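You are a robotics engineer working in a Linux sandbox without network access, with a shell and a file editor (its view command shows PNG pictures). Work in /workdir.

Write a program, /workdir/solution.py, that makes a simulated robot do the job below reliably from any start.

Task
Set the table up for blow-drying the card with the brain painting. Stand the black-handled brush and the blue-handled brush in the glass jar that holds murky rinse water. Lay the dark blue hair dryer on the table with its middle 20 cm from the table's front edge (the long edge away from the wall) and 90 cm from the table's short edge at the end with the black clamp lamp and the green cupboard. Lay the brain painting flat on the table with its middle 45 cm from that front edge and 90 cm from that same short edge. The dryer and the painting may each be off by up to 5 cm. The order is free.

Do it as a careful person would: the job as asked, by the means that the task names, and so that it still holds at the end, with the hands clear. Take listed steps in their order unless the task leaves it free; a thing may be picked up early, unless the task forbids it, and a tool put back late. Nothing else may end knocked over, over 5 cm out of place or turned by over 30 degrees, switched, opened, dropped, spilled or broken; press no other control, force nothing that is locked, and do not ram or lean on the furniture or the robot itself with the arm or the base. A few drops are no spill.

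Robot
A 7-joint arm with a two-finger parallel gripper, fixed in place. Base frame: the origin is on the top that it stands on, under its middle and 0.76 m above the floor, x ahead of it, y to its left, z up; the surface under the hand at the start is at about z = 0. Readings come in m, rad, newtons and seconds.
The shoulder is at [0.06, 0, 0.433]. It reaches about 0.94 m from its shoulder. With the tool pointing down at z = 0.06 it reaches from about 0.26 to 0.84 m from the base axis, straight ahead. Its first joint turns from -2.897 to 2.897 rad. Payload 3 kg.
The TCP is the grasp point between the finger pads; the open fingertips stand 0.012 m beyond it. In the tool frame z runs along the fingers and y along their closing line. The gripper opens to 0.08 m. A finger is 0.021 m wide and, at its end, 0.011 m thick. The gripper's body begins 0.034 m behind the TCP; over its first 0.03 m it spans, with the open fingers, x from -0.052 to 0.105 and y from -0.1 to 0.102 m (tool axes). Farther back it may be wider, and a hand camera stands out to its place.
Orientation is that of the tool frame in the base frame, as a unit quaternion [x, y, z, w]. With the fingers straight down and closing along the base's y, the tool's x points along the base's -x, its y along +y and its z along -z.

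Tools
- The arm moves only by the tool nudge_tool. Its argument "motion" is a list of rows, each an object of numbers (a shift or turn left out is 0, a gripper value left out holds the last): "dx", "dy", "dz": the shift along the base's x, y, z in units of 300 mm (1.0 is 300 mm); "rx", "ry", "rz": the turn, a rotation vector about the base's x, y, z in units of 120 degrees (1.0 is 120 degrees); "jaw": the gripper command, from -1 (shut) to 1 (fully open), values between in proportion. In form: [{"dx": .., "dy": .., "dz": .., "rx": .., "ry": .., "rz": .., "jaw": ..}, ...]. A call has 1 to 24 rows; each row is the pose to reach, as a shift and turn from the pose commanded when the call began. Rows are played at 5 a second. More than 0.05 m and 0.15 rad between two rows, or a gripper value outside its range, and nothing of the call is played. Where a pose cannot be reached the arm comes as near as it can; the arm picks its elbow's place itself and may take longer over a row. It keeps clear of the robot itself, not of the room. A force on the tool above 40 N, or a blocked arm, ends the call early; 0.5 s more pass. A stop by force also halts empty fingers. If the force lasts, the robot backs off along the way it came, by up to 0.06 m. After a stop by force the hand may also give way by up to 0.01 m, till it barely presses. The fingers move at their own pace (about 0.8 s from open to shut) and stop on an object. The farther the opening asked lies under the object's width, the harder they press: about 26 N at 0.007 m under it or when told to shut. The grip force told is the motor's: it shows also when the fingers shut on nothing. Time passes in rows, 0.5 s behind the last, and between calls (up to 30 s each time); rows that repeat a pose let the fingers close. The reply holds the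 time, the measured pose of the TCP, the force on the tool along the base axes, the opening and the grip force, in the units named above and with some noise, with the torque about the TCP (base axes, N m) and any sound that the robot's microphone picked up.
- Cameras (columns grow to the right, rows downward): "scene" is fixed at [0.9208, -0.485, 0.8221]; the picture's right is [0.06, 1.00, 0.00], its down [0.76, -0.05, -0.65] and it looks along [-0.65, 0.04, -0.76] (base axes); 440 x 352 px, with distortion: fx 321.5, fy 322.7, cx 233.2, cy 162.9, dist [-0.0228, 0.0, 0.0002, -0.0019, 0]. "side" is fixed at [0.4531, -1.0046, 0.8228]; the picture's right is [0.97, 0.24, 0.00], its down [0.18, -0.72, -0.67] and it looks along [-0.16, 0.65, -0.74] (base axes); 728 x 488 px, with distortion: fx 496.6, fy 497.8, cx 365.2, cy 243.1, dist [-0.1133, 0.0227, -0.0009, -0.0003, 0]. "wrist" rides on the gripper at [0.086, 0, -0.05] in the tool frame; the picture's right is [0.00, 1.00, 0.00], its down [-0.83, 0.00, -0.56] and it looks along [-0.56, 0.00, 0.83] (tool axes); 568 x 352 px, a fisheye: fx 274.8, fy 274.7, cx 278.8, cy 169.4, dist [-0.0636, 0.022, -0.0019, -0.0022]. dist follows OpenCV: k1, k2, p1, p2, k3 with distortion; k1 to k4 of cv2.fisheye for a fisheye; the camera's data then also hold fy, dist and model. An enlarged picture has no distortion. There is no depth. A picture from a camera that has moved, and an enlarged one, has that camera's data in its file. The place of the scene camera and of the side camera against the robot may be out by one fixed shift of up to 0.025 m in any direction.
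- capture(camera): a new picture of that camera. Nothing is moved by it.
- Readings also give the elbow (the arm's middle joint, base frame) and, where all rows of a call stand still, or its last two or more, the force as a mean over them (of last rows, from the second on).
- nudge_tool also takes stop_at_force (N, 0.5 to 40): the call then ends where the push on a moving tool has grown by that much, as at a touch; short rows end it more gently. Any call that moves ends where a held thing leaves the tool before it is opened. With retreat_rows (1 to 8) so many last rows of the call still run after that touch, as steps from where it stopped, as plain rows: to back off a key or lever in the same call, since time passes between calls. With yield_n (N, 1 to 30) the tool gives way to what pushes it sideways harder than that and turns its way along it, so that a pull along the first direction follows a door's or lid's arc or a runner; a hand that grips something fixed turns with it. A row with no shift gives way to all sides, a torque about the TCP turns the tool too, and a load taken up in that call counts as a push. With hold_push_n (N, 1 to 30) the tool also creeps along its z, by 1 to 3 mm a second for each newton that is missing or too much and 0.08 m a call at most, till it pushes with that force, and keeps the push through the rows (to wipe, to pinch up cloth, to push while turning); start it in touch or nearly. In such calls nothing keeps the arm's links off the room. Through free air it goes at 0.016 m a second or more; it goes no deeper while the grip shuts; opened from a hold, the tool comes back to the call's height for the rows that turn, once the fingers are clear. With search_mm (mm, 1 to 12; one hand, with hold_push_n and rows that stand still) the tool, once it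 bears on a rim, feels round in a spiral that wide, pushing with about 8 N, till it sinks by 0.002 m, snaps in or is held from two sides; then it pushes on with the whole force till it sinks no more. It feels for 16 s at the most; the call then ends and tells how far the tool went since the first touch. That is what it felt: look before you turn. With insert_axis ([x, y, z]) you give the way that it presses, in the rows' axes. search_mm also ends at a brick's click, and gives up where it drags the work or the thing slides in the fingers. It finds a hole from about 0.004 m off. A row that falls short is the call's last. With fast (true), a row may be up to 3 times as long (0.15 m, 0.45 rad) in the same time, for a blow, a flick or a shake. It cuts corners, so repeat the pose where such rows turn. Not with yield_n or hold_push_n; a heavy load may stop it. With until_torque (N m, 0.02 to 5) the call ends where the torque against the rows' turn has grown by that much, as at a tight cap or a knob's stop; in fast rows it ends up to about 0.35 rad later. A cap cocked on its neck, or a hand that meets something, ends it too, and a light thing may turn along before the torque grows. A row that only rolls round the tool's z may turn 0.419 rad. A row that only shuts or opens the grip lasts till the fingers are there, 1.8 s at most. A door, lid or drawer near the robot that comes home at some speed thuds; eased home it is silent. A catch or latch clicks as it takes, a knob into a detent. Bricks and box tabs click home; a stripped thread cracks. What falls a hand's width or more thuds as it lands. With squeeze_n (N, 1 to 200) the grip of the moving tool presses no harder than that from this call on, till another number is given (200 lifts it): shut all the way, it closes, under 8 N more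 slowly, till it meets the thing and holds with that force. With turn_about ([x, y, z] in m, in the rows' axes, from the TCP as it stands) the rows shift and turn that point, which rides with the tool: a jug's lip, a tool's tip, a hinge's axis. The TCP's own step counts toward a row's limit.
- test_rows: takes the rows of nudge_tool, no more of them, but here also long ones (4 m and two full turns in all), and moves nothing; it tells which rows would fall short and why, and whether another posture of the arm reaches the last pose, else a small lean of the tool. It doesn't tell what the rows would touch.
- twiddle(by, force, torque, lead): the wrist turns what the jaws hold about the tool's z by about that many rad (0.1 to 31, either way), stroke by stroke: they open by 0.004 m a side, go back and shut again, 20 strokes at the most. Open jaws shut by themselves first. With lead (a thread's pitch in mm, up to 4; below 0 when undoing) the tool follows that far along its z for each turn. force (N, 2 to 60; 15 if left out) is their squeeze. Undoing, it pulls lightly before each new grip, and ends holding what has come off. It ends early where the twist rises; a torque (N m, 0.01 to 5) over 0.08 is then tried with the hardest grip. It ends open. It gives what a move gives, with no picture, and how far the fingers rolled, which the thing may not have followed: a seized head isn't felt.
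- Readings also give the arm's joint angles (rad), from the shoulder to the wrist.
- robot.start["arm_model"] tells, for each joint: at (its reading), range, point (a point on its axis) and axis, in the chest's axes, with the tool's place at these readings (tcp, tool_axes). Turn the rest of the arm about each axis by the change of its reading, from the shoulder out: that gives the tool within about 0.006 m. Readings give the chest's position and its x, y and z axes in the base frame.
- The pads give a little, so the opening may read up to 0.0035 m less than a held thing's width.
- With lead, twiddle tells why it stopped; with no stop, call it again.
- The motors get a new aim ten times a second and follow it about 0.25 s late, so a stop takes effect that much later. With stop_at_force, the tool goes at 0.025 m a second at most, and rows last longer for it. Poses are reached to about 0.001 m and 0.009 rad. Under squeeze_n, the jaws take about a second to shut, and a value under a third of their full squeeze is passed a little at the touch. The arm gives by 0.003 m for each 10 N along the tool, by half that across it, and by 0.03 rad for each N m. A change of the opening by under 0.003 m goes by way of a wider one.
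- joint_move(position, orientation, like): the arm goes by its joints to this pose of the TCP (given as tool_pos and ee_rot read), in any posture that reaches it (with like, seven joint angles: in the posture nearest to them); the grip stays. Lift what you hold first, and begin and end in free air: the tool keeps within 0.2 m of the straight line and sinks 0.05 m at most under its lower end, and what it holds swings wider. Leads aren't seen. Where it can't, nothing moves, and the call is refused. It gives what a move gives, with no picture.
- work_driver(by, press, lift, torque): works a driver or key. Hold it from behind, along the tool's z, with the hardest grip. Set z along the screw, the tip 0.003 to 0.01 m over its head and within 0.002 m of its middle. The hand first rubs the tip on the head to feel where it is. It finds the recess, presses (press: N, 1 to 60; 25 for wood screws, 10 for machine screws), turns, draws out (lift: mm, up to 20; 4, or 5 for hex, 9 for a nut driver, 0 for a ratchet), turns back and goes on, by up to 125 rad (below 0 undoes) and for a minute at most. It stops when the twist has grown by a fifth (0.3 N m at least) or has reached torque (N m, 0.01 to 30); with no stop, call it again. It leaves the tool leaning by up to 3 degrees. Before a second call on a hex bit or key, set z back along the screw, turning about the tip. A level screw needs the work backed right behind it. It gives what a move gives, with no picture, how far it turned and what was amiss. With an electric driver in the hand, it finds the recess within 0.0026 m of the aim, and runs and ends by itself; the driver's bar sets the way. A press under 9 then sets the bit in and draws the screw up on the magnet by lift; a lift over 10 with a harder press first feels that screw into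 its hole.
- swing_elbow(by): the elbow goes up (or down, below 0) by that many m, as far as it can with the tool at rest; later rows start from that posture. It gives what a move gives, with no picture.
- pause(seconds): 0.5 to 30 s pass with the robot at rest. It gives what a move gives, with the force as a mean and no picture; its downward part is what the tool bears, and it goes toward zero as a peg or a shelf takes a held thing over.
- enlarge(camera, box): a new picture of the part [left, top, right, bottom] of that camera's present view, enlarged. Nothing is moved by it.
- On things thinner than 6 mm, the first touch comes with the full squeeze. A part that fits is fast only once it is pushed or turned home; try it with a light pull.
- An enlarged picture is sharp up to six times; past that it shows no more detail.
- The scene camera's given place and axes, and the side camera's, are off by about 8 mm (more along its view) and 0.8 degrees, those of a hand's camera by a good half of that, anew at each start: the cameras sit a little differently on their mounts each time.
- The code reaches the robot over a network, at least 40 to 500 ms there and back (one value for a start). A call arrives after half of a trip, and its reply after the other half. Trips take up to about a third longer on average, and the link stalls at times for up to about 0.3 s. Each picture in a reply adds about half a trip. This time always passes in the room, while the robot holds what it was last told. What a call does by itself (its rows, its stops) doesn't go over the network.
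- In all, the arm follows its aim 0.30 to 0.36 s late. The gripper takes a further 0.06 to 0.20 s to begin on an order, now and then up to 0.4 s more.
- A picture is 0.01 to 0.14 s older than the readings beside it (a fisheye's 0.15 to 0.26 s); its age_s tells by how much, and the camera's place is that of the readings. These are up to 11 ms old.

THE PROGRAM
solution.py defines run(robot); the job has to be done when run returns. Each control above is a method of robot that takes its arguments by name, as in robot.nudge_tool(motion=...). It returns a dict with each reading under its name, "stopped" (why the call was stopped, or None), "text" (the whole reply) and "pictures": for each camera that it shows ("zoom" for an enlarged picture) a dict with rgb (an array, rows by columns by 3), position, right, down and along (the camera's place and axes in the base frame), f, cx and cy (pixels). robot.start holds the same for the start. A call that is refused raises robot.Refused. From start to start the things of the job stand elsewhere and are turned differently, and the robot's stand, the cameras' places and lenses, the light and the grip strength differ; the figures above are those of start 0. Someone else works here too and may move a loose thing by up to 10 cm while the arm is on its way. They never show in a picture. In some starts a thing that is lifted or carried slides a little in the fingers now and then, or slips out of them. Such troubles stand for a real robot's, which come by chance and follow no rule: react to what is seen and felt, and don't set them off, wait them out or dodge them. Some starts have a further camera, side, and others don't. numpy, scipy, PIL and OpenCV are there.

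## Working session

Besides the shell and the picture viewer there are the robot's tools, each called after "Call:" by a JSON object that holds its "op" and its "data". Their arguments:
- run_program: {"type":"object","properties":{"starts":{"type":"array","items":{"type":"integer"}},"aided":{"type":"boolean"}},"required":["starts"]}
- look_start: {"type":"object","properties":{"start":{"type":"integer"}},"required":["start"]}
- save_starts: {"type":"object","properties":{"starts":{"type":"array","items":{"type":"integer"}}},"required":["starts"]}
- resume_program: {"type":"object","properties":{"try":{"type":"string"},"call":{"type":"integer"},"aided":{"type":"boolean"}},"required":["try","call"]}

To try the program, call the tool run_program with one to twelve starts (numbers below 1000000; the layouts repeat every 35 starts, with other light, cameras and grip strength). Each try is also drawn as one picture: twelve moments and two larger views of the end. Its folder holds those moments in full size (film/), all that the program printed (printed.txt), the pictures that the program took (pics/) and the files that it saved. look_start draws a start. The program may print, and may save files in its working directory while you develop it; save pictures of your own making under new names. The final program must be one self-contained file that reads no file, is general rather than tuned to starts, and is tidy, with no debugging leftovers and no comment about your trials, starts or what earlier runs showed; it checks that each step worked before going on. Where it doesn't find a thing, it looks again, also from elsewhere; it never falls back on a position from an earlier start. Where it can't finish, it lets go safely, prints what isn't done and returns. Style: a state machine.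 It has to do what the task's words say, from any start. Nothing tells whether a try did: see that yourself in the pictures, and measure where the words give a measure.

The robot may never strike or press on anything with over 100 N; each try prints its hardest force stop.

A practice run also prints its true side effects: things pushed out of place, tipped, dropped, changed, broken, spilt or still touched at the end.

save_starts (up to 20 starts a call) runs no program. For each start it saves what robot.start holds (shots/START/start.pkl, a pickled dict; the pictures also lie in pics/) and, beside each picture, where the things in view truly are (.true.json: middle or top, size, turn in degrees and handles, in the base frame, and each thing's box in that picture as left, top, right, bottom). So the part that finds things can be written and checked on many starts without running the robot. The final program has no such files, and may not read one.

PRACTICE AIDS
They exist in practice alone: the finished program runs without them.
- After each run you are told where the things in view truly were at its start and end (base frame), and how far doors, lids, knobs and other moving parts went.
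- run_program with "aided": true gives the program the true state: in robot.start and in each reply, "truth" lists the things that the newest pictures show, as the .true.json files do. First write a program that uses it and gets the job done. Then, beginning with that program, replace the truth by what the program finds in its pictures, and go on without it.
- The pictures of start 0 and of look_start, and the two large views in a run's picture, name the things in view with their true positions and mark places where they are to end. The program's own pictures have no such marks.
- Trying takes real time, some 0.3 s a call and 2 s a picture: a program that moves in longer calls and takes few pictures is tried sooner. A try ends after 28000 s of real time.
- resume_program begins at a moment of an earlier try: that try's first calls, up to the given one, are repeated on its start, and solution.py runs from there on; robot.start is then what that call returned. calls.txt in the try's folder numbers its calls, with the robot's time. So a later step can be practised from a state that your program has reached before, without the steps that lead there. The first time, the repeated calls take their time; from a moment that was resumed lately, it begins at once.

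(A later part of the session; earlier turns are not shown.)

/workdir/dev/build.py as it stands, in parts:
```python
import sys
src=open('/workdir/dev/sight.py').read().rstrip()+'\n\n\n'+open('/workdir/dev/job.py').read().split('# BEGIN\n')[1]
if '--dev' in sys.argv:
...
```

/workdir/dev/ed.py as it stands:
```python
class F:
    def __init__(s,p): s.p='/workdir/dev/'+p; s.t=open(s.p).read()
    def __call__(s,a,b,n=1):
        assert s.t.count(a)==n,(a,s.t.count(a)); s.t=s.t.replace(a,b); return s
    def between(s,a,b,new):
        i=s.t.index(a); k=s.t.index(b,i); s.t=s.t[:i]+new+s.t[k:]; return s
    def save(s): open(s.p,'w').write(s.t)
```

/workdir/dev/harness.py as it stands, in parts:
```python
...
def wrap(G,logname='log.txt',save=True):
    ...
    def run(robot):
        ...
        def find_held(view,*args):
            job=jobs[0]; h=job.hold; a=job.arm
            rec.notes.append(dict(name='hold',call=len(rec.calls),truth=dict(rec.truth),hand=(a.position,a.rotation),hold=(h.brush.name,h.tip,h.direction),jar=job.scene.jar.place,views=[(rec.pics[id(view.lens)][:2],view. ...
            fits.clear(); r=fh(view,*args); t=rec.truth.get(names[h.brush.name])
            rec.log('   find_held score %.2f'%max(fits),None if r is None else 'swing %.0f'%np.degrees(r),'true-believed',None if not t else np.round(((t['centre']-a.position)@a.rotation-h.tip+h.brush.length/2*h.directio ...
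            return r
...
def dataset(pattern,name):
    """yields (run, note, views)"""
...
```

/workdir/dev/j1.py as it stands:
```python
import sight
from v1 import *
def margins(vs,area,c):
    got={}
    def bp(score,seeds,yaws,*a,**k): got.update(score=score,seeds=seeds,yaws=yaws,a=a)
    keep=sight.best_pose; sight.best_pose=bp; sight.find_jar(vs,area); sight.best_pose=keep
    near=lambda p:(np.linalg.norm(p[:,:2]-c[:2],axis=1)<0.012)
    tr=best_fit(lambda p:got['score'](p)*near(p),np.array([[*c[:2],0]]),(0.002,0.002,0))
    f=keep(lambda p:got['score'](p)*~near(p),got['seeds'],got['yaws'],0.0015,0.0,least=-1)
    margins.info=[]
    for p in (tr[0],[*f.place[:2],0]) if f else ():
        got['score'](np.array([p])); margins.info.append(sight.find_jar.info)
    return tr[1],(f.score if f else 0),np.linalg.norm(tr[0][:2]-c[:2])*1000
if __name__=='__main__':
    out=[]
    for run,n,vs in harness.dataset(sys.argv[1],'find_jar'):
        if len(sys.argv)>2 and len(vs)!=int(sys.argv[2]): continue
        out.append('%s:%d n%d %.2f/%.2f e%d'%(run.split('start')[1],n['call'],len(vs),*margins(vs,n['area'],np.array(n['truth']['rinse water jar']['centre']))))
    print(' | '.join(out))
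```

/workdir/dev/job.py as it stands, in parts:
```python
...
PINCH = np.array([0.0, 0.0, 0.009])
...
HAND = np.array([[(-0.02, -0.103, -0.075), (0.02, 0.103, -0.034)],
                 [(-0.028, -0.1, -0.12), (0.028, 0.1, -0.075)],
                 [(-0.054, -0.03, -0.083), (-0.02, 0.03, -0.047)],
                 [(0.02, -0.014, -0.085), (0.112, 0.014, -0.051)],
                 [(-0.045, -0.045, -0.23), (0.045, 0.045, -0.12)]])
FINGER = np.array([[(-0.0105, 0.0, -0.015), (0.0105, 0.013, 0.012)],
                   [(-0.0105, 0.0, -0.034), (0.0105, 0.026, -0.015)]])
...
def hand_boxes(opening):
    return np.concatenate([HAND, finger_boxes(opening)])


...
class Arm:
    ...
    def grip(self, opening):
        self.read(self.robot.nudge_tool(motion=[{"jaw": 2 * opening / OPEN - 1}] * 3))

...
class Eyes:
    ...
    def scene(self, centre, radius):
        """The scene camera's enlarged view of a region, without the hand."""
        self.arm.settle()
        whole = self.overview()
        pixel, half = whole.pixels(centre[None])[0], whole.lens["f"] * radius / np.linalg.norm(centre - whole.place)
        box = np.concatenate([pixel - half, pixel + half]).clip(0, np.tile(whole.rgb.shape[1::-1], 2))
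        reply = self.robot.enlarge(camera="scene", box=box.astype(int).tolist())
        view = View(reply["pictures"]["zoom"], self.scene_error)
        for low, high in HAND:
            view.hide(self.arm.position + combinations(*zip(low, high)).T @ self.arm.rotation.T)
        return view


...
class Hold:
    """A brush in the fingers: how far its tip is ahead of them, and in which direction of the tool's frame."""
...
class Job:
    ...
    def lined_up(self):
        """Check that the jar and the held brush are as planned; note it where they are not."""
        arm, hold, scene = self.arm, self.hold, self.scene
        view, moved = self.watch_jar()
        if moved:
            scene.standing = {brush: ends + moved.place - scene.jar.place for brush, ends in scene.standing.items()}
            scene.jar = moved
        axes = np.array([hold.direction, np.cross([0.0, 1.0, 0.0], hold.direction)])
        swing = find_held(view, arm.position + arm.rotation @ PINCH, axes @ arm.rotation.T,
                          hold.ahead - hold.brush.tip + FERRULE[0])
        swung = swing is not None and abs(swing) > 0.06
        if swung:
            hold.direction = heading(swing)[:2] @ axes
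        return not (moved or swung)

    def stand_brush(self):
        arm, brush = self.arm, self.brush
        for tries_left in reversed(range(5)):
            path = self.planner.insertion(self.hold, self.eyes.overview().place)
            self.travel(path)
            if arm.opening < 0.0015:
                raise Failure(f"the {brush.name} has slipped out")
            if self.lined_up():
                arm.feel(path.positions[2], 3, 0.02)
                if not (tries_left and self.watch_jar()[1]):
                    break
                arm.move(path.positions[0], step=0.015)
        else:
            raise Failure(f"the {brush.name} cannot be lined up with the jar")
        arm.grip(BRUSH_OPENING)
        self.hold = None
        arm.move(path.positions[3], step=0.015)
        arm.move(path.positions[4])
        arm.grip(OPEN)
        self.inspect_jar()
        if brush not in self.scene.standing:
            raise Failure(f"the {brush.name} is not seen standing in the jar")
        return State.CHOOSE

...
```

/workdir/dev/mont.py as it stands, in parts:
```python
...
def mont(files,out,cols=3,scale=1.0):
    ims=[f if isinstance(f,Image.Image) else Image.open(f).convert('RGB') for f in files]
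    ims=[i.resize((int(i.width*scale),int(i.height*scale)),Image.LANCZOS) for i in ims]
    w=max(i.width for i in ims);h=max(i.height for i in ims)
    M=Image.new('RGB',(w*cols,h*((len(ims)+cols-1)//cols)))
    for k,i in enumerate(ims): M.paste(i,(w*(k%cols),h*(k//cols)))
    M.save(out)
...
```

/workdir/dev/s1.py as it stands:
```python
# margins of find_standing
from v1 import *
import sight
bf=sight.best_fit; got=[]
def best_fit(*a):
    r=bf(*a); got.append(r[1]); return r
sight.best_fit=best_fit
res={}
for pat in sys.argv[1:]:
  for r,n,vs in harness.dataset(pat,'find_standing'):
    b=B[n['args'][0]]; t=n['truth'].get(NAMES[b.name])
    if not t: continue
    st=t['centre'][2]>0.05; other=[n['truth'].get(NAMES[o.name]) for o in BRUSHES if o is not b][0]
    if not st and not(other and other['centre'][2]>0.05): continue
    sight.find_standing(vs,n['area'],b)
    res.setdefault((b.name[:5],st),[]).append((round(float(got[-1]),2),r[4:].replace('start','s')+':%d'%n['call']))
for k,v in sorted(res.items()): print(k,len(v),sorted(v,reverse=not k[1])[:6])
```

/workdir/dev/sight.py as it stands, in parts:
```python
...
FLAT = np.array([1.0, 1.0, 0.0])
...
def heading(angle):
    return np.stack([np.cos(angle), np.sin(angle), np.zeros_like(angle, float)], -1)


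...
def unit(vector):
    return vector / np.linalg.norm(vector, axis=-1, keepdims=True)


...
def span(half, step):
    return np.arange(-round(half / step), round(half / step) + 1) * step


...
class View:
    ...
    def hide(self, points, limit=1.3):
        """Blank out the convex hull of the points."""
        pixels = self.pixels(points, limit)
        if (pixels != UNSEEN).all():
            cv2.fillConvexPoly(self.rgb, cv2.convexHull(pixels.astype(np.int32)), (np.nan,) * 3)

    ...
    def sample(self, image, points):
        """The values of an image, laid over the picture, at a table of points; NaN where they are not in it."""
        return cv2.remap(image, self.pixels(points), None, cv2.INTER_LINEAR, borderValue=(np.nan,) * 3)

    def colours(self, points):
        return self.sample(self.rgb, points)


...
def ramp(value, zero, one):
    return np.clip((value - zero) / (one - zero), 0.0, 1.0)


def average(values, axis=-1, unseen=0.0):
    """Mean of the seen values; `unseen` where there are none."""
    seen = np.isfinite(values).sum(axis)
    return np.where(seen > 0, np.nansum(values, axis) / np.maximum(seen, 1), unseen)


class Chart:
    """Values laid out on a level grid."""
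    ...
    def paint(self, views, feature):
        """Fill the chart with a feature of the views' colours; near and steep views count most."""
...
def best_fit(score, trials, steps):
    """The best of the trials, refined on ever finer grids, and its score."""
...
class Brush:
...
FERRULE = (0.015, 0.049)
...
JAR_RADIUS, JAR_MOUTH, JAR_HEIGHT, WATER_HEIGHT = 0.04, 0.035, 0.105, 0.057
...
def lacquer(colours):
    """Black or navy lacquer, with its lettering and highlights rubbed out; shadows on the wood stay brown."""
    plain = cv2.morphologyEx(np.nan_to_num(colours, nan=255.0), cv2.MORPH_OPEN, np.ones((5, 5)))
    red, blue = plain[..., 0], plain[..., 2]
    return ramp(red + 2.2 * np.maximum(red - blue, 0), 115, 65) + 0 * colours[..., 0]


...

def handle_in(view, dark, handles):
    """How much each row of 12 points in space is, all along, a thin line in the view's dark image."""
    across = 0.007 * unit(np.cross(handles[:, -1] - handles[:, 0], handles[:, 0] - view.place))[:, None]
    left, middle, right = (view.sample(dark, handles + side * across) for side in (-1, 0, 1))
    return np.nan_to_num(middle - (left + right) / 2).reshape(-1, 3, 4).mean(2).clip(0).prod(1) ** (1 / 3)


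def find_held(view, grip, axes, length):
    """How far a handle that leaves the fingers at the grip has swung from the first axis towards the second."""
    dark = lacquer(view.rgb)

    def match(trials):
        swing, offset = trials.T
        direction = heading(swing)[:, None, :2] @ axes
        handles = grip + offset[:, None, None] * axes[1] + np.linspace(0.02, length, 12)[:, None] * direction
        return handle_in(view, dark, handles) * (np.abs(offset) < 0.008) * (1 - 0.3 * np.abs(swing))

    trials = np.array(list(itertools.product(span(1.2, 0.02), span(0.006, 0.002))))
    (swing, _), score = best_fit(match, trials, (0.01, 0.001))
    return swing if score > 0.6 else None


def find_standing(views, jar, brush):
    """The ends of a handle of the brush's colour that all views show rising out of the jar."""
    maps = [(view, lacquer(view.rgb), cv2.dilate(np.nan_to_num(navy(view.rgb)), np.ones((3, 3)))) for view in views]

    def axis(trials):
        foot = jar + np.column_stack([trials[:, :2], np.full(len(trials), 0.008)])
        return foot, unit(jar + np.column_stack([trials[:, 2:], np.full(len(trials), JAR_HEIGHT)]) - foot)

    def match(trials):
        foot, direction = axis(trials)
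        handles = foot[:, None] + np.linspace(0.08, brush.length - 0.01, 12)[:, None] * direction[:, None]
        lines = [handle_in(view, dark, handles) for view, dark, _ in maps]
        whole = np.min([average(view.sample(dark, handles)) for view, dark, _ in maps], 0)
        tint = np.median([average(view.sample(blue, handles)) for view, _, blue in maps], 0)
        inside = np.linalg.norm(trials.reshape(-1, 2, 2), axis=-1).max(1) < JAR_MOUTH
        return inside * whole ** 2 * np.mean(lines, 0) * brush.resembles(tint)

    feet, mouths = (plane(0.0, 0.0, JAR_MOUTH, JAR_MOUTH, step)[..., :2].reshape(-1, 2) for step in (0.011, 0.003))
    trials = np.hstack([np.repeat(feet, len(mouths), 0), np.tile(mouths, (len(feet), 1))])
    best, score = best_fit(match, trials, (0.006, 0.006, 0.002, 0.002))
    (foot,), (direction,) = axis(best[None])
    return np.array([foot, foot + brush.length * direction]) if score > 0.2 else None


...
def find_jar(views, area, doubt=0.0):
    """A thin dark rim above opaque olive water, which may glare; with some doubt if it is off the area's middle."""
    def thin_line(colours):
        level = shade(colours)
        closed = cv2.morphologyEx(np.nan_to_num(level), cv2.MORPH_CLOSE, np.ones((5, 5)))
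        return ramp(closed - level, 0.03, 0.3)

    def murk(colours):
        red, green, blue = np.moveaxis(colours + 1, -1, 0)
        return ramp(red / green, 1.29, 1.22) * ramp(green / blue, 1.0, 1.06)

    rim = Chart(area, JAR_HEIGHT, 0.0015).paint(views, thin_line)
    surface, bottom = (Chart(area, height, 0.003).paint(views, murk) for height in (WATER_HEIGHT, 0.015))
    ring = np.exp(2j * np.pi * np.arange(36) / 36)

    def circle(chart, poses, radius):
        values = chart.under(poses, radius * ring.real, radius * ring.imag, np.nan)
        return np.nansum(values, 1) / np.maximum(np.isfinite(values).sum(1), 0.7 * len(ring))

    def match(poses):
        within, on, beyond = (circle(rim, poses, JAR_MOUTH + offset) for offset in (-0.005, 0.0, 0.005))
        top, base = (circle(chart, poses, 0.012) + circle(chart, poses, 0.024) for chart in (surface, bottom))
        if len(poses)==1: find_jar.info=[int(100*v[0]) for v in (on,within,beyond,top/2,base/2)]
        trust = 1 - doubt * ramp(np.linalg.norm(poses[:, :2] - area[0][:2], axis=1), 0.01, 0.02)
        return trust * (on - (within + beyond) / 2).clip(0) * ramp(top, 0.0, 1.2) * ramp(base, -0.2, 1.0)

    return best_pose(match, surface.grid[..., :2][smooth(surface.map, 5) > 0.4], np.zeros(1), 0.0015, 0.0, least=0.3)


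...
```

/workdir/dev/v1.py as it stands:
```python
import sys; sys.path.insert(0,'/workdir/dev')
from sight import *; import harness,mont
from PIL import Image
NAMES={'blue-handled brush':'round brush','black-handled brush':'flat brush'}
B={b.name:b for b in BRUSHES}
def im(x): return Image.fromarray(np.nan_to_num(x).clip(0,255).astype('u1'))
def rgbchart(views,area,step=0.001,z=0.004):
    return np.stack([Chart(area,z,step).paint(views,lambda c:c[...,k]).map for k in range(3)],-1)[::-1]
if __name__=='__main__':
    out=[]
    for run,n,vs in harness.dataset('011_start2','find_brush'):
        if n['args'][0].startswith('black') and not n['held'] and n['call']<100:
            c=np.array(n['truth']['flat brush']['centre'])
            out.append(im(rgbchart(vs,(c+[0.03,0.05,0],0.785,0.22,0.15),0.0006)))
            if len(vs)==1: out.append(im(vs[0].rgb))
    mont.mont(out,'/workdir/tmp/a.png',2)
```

```bash
cd /workdir/dev; python3 - <<'EOF'
from ed import F
s=F('sight.py')
s.between('def handle_in','def find_standing','''def handle_in(view, dark, handles):
    """How much each point of each straight row in space lies on a thin line of the view's dark image."""
    across = 0.007 * unit(np.cross(handles[:, -1] - handles[:, 0], handles[:, 0] - view.place))[:, None]
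    left, middle, right = (view.sample(dark, handles + side * across) for side in (-1, 0, 1))
    return middle - average(np.array([left, right]), 0)


def find_held(view, grip, axes, ends):
    """How far a handle with these ends from the grip has swung from the first axis towards the second."""
    dark = lacquer(view.rgb)

    def match(trials):
        swing, offset = trials.T
        direction = heading(swing)[:, None, :2] @ axes
        line = handle_in(view, dark, grip + offset[:, None, None] * axes[1] + np.linspace(*ends, 30)[:, None] * direction)
        share = np.nansum(line, 1) / np.maximum(np.isfinite(line).sum(1), 10)
        return share * (np.abs(offset) < 0.008) * (1 - 0.3 * np.abs(swing))

    trials = np.array(list(itertools.product(span(1.2, 0.02), span(0.006, 0.002))))
    (swing, _), score = best_fit(match, trials, (0.01, 0.001))
    return swing if score > 0.6 else None


''')
s('''lines = [handle_in(view, dark, handles) for view, dark, _ in maps]''','''lines = [average(handle_in(view, dark, handles)).clip(0) for view, dark, _ in maps]''')
s('''    rim = Chart(area, JAR_HEIGHT, 0.0015).paint(views, thin_line)
    surface, bottom = (Chart(area, height, 0.003).paint(views, murk) for height in (WATER_HEIGHT, 0.015))
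''','''    def murk_or_glare(colours):
        return np.maximum(murk(colours), ramp(colours.min(-1), 190, 220))

    rim = Chart(area, JAR_HEIGHT, 0.0015).paint(views, thin_line)
    surface, bottom = Chart(area, WATER_HEIGHT, 0.003).paint(views, murk_or_glare), Chart(area, 0.015, 0.003).paint(views, murk)
''')
s.save()
j=F('job.py')
j('''        for low, high in HAND:
            view.hide(''','''        for low, high in hand_boxes(self.arm.opening):
            view.hide(''')
j('''        swing = find_held(view, arm.position + arm.rotation @ PINCH, axes @ arm.rotation.T,
                          hold.ahead - hold.brush.tip + FERRULE[0])
''','''        handle = np.array([hold.brush.butt + 0.005, FERRULE[0] - 0.003]) + hold.ahead - hold.brush.tip
        swing = find_held(view, arm.position + arm.rotation @ PINCH, axes @ arm.rotation.T, handle)
''')
j.save()
EOF
cat > h2.py <<'EOF'
import sight,job
from j1 import *
out=[];ims=[]
for pat in sys.argv[1:]:
 for k,(run,n,vs) in enumerate(harness.dataset(pat,'hold')):
    v=vs[0]; p,R=n['hand']; name,tip,d=n['hold']; b=B[name]
    for box in job.hand_boxes(0.005): v.hide(p+np.array(list(itertools.product(*box.T)))@R.T)
    fits=[]; bf=sight.best_fit
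    def g(f,*a):
        r=bf(f,*a); r2=bf(lambda t:f(t)*(np.abs(t[:,0]-r[0][0])>0.25),*a); fits.append((r,r2[1])); return r
    sight.best_fit=g
    pinch=np.array([0,0,0.009]); ahead=np.linalg.norm(tip-pinch)
    r=find_held(v,p+R@pinch,np.array([R@d,np.cross(R[:,1],R@d)]),np.array([b.butt+0.005,FERRULE[0]-0.003])+ahead-b.tip)
    sight.best_fit=bf
    c=np.array(n['truth']['rinse water jar']['centre']); area=(c*FLAT,0,.16,.16)
    m=margins(vs,area,c); (x,sc),sc2=fits[0]
    out.append((sc,sc2,m[0],m[1]))
    if sc<0.8 or sc2>0.5 or abs(x[0])>0.05 or m[0]<0.4 or m[1]>0.3:
        print(run[4:],n['call'],'swing %.0f off %.1f score %.2f/%.2f'%(np.degrees(x[0]),x[1]*1000,sc,sc2),'jar %.2f/%.2f %d'%m)
        if sc<0.6: ims.append(im(v.rgb))
print(len(out),np.round(np.percentile(out,[0,10,50,90,100],axis=0).T,2))
if ims: mont.mont(ims,'/workdir/tmp/a.png',4)
EOF
python3 h2.py '01[4-8]*'
```

```text
start3 79 swing -5 off 6.0 score 0.98/0.48 jar 0.81/0.17 2
start30 179 swing -0 off -1.9 score 0.90/0.51 jar 0.55/0.17 3
start31 79 swing 2 off -2.0 score 0.63/0.35 jar 0.79/0.15 1
start31 133 swing -3 off 1.0 score 0.46/0.43 jar 0.76/0.20 1
start5 131 swing -38 off 5.5 score 0.75/0.19 jar 0.47/0.13 2
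start5 137 swing -9 off 7.5 score 0.89/0.38 jar 0.39/0.13 2
start37 75 swing 2 off -3.5 score 0.41/0.24 jar 0.71/0.14 3
start38 239 swing -6 off 4.0 score 0.97/0.55 jar 0.48/0.18 3
start55 84 swing -16 off -0.1 score 0.91/0.65 jar 0.83/0.19 1
start55 87 swing -4 off 3.5 score 0.98/0.17 jar 0.80/0.12 1
start65 219 swing 4 off -3.0 score 0.98/0.63 jar 0.67/0.21 2
start15 85 swing -7 off 7.0 score 0.96/0.68 jar 0.81/0.15 2
start15 123 swing -24 off 1.1 score 0.88/0.11 jar 0.71/0.19 2
start16 116 swing 0 off -1.5 score 1.00/0.12 jar 0.64/0.33 1
start18 88 swing -3 off 3.3 score 0.69/0.32 jar 0.84/0.20 0
start24 126 swing 0 off -1.8 score 0.77/0.25 jar 0.63/0.26 2
start46 87 swing -2 off 1.0 score 0.93/0.59 jar 0.75/0.22 0
start46 90 swing 7 off -1.8 score 0.85/0.23 jar 0.70/0.22 0
start27 85 swing -7 off 3.6 score 0.96/0.60 jar 0.88/0.14 3
start33 86 swing 0 off -3.0 score 0.76/0.09 jar 0.80/0.30 1
71 [[0.41 0.8  0.99 1.   1.  ]
 [0.07 0.11 0.22 0.48 0.68]
 [0.39 0.57 0.71 0.83 0.93]
 [0.07 0.12 0.16 0.24 0.33]]
```

```bash
cd /workdir/dev; python3 - <<'EOF'
from ed import F
s=F('sight.py')
s('return share * (np.abs(offset) < 0.008) * (1 - 0.3 * np.abs(swing))','return share * (1 - (offset / 0.012) ** 2).clip(0) * (1 - 0.3 * np.abs(swing))')
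s.save()
j=F('job.py')
j('''        for low, high in hand_boxes(self.arm.opening):
            view.hide(''','''        side = np.sign((view.place - self.arm.position) @ self.arm.rotation[:, 1])
        for low, high in np.concatenate([HAND, (FINGER + [0.0, self.arm.opening / 2, 0.0]) * [1, side, 1]]):
            view.hide(''')
j('view of a region, without the hand."""','view of a region, without the hand and its nearer finger."""')
j.save()
F('h2.py')("for box in job.hand_boxes(0.005):","for box in np.concatenate([job.HAND,(job.FINGER+[0,.0025,0])*[1,np.sign((v.place-p)@R[:,1]),1]]):").save()
EOF
python3 h2.py '01[4-8]*'
```

```text
start3 79 swing -0 off 2.3 score 0.44/0.35 jar 0.81/0.17 2
start31 79 swing 2 off -1.9 score 0.62/0.26 jar 0.79/0.15 1
start31 133 swing -3 off 1.0 score 0.43/0.27 jar 0.76/0.20 1
start5 131 swing -39 off 5.0 score 0.54/0.18 jar 0.47/0.13 2
start5 137 swing -5 off 3.0 score 0.80/0.16 jar 0.39/0.13 2
start37 75 swing -0 off -1.5 score 0.43/0.19 jar 0.71/0.14 3
start55 84 swing -24 off 2.6 score 0.76/0.36 jar 0.83/0.19 1
start55 87 swing -8 off 2.3 score 0.80/0.25 jar 0.80/0.12 1
start15 123 swing -28 off 3.1 score 0.74/0.15 jar 0.71/0.19 2
start15 129 swing -4 off 2.6 score 0.80/0.17 jar 0.70/0.15 2
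start6 119 swing -0 off 0.4 score 0.79/0.16 jar 0.66/0.18 1
start16 116 swing 1 off -1.8 score 0.91/0.15 jar 0.64/0.33 1
start18 88 swing -2 off 2.5 score 0.65/0.12 jar 0.84/0.20 0
start18 122 swing -2 off -0.5 score 0.77/0.18 jar 0.70/0.26 0
start24 126 swing 0 off -1.1 score 0.78/0.24 jar 0.63/0.26 2
start46 90 swing 5 off 0.8 score 0.74/0.21 jar 0.70/0.25 0
71 [[0.43 0.74 0.9  0.95 0.99]
 [0.09 0.12 0.17 0.26 0.49]
 [0.39 0.57 0.71 0.83 0.93]
 [0.07 0.12 0.16 0.25 0.33]]
```

View /workdir/tmp/a.png

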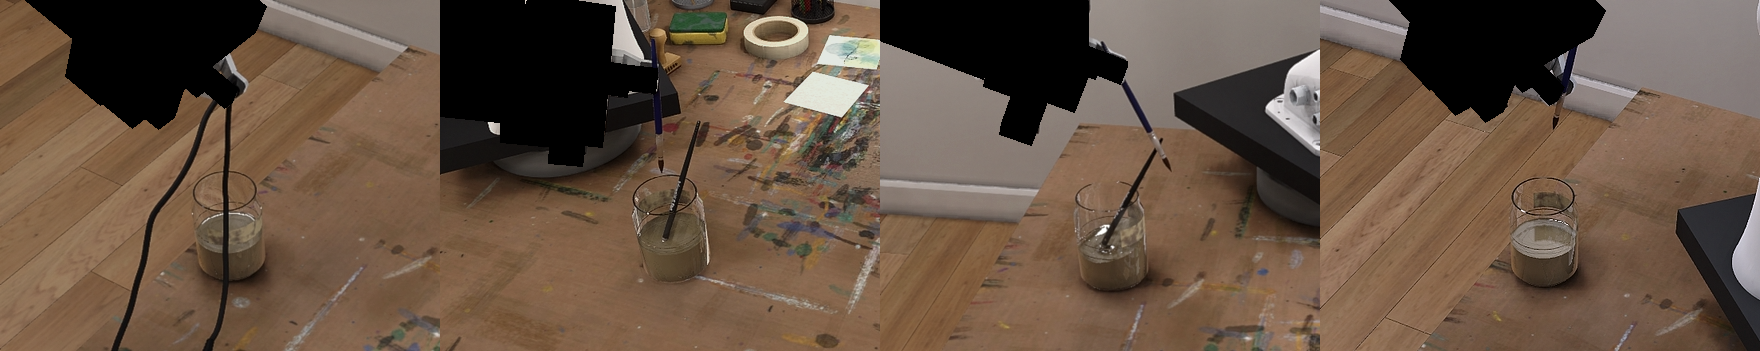

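```bash
cd /workdir/dev; python3 - <<'EOF'
from ed import F
s=F('sight.py')
s.between('def handle_in','def find_standing','''def on_and_beside(view, image, rows):
    """An image's values at straight rows of points in space, and a brush's width to their sides."""
    across = 0.007 * unit(np.cross(rows[:, -1] - rows[:, 0], rows[:, 0] - view.place))[:, None]
    left, middle, right = (view.sample(image, rows + side * across) for side in (-1, 0, 1))
    return middle, average(np.array([left, right]), 0)


def find_held(view, grip, axes, brush, ahead):
    """How far a held brush has swung from the first axis towards the second, and how far its tip is from the grip."""
    dark = lacquer(view.rgb)
    x = np.arange(brush.butt - 0.026, FERRULE[1], 0.004)
    handle = (x > brush.butt) & (x < FERRULE[0])

    def match(trials):
        swing, offset, slide = trials.T
        along = (x - brush.tip + ahead + slide[:, None])[..., None] * (heading(swing)[:, None, :2] @ axes)
        on, beside = on_and_beside(view, dark, grip + offset[:, None, None] * axes[1] + along)
        evidence = np.nansum(np.where(handle, 2 * on - beside - 1, (beside - on).clip(None, 0)), 1) / handle.sum()
        return evidence - 0.1 * np.abs(swing) - 0.1 * (offset / 0.006) ** 2 - np.abs(slide)

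    trials = itertools.product(span(1.2, 0.03), span(0.006, 0.003), np.arange(0.02, brush.length, 0.008) - ahead)
    (swing, _, slide), score = best_fit(match, np.array(list(trials)), (0.015, 0.0015, 0.004))
    return (swing, ahead + slide) if score > 0.2 else (0.0, ahead)


''')
s('''        lines = [average(handle_in(view, dark, handles)).clip(0) for view, dark, _ in maps]
        whole = np.min([average(view.sample(dark, handles)) for view, dark, _ in maps], 0)
''','''        on, beside = np.stack([average(np.array(on_and_beside(view, dark, handles))) for view, dark, _ in maps], 1)
''')
s('inside * whole ** 2 * np.mean(lines, 0) * brush','inside * on.min(0) ** 2 * (on - beside).mean(0) * brush')
s.save()
j=F('job.py')
j.between('''        handle = np.array([hold.brush.butt''','''    def stand_brush''','''        swing, ahead = find_held(view, arm.position + arm.rotation @ PINCH, axes @ arm.rotation.T, hold.brush, hold.ahead)
        slid = abs(swing) > 0.07 or abs(ahead - hold.ahead) > 0.012
        if slid:
            self.hold = Hold(hold.brush, ahead, heading(swing)[:2] @ axes)
        return not (moved or slid)

''')
j.save()
h=F('harness.py')
h("None if r is None else 'swing %.0f'%np.degrees(r)","None if max(fits)<=0.2 else 'swing %.0f slide %.0f'%(np.degrees(r[0]),1000*(r[1]-h.ahead))").save()
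EOF
cat > h2.py <<'EOF'
import sight,job,time
from j1 import *
out=[];ims=[]
for pat in sys.argv[1:]:
 for k,(run,n,vs) in enumerate(harness.dataset(pat,'hold')):
    v=vs[0]; p,R=n['hand']; name,tip,d=n['hold']; b=B[name]
    for box in np.concatenate([job.HAND,(job.FINGER+[0,.0025,0])*[1,np.sign((v.place-p)@R[:,1]),1]]): v.hide(p+np.array(list(itertools.product(*box.T)))@R.T)
    fits=[]; bf=sight.best_fit
    def g(f,*a):
        r=bf(f,*a); r2=bf(lambda t:f(t)-(np.abs(t[:,0]-r[0][0])<0.25),*a); fits.append((r,r2[1])); return r
    sight.best_fit=g
    pinch=np.array([0,0,0.009]); ahead=np.linalg.norm(tip-pinch); ax=np.array([d,np.cross([0,1,0],d)]); t0=time.time()
    r=find_held(v,p+R@pinch,ax@R.T,b,ahead)
    sight.best_fit=bf; (x,sc),sc2=fits[0]
    d2=heading(r[0])[:2]@ax; mid=pinch+(r[1]-b.length/2)*d2
    err=((n['truth'][NAMES[name]]['centre']-p)@R-mid)*1000
    out.append((sc,sc2,np.degrees(x[0]),1000*x[2],np.linalg.norm(err)))
    if sc<0.4 or sc2>0.2 or abs(x[0])>0.06 or abs(x[2])>0.007 or np.linalg.norm(err)>8:
        print(run[4:],n['call'],'swing %.0f off %.1f slide %.0f score %.2f/%.2f'%(np.degrees(x[0]),x[1]*1000,x[2]*1000,sc,sc2),'err',np.round(err))
print(len(out),np.round(np.percentile(out,[0,10,50,90,100],axis=0).T,2),time.time()-t0)
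EOF
python3 h2.py '01[4-8]*' & python3 s1.py '016*[6891]' '015_start[35][58]'; wait
```

```text
start20 154 swing 0 off -2.1 slide 9 score 0.75/-0.07 err [-4. -0.  1.]
start3 79 swing -4 off 3.6 slide 65 score 0.55/0.05 err [ 872. -256.  272.]
start30 179 swing 0 off -0.4 slide 7 score 0.39/0.00 err [-1.  1.  1.]
start31 79 swing 2 off -2.3 slide 4 score 0.28/0.11 err [-2.  0.  2.]
start31 133 swing -23 off -8.2 slide -29 score 0.47/0.32 err [31.  0.  2.]
start5 131 swing -39 off 4.9 slide 12 score 0.51/-0.12 err [ 2. -0. -7.]
start5 137 swing -5 off 3.8 slide 11 score 0.65/-0.10 err [ 2. -0. -5.]
start37 75 swing -0 off -5.1 slide -65 score 0.33/-0.02 err [-6. -0.  0.]
start55 84 swing -24 off 2.8 slide 6 score 0.67/0.05 err [-1.  0. -5.]
start55 87 swing -8 off 2.1 slide 5 score 0.67/0.02 err [-0.  0. -5.]
start65 83 swing 1 off -3.4 slide 11 score 0.68/-0.10 err [-11.  -0.   1.]
start65 219 swing 1 off -3.8 slide 11 score 0.74/-0.04 err [-11.   1.  -1.]
start12 138 swing 1 off -3.6 slide 10 score 0.88/-0.02 err [-6.  0.  1.]
start14 177 swing 0 off 2.8 slide 10 score 0.89/0.01 err [ 2. -0. -0.]
start15 123 swing -28 off 3.8 slide 8 score 0.71/-0.01 err [ 0. -0. -4.]
start15 129 swing -4 off 2.8 slide 10 score 0.71/-0.02 err [-1. -0. -5.]
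start46 90 swing 8 off 2.4 slide -7 score 0.56/0.16 err [-5.  0.  0.]
start27 85 swing -1 off -3.0 slide 7 score 0.86/0.11 err [-3. -1. -0.]
start28 119 swing -0 off -2.8 slide 11 score 0.86/-0.13 err [-3. -0. -0.]
start33 86 swing 2 off -0.8 slide 2 score 0.38/-0.05 err [-2.  0.  1.]
start34 88 swing 1 off 4.5 slide -0 score 0.90/0.25 err [ 2. -0.  0.]
71 [[ 2.8000e-01  5.2000e-01  7.8000e-01  9.0000e-01  9.5000e-01]
 [-1.5000e-01 -1.2000e-01 -5.0000e-02  5.0000e-02  3.2000e-01]
 [-3.8670e+01 -3.9700e+00 -1.0000e-01  9.7000e-01  8.0600e+00]
 [-6.4520e+01 -0.0000e+00  4.0000e+00  1.0000e+01  6.5480e+01]
 [ 3.2000e-01  1.1100e+00  2.5800e+00  5.7700e+00  9.4895e+02]] 0.6265406608581543
('black', False) 10 [(0.08, 's11:410'), (0.08, 's11:259'), (0.07, 's11:211'), (0.06, 's11:360'), (0.05, 's11:313'), (0.05, 's11:156')]
('black', True) 20 [(0.47, 's38:258'), (0.5, 's38:367'), (0.52, 's38:419'), (0.63, 's38:312'), (0.71, 's8:136'), (0.78, 's9:245')]
('blue-', False) 3 [(0.0, 's38:223'), (0.0, 's38:161'), (0.0, 's38:104')]
('blue-', True) 27 [(0.37, 's55:141'), (0.73, 's38:312'), (0.74, 's8:136'), (0.79, 's8:187'), (0.8, 's38:258'), (0.8, 's8:235')]
```

```bash
cd /workdir; ls; ls dev; wc -l dev/sight.py dev/job.py solution.py; cat dev/build.py
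```

```text
dev
dump.py
pics
runs
shots
solution.py
start0
tmp
__pycache__
base.py
build.py
calls.py
chk.py
ds.py
e1.py
e2.py
ed.py
h1.py
h2.py
harness.py
j1.py
j2.py
job.py
k1.py
kin.py
lg.sh
mont.py
o1.py
p1.py
plan.py
r1.py
s1.py
sight.py
t1.py
t10.py
t2.py
t3.py
t4.py
t5.py
t6.py
t7.py
t8.py
t9.py
v1.py
v2.py
v3.py
v4.py
v5.py
vis.py
x_drag.py
x_grasp.py
   476 dev/sight.py
   942 dev/job.py
  1416 solution.py
  2834 total
import sys
src=open('/workdir/dev/sight.py').read().rstrip()+'\n\n\n'+open('/workdir/dev/job.py').read().split('# BEGIN\n')[1]
if '--dev' in sys.argv:
    src+='\n\nimport sys; sys.path.insert(0,"/workdir/dev"); import harness; run=harness.wrap(globals())\n'
open('/workdir/solution.py','w').write(src)
```

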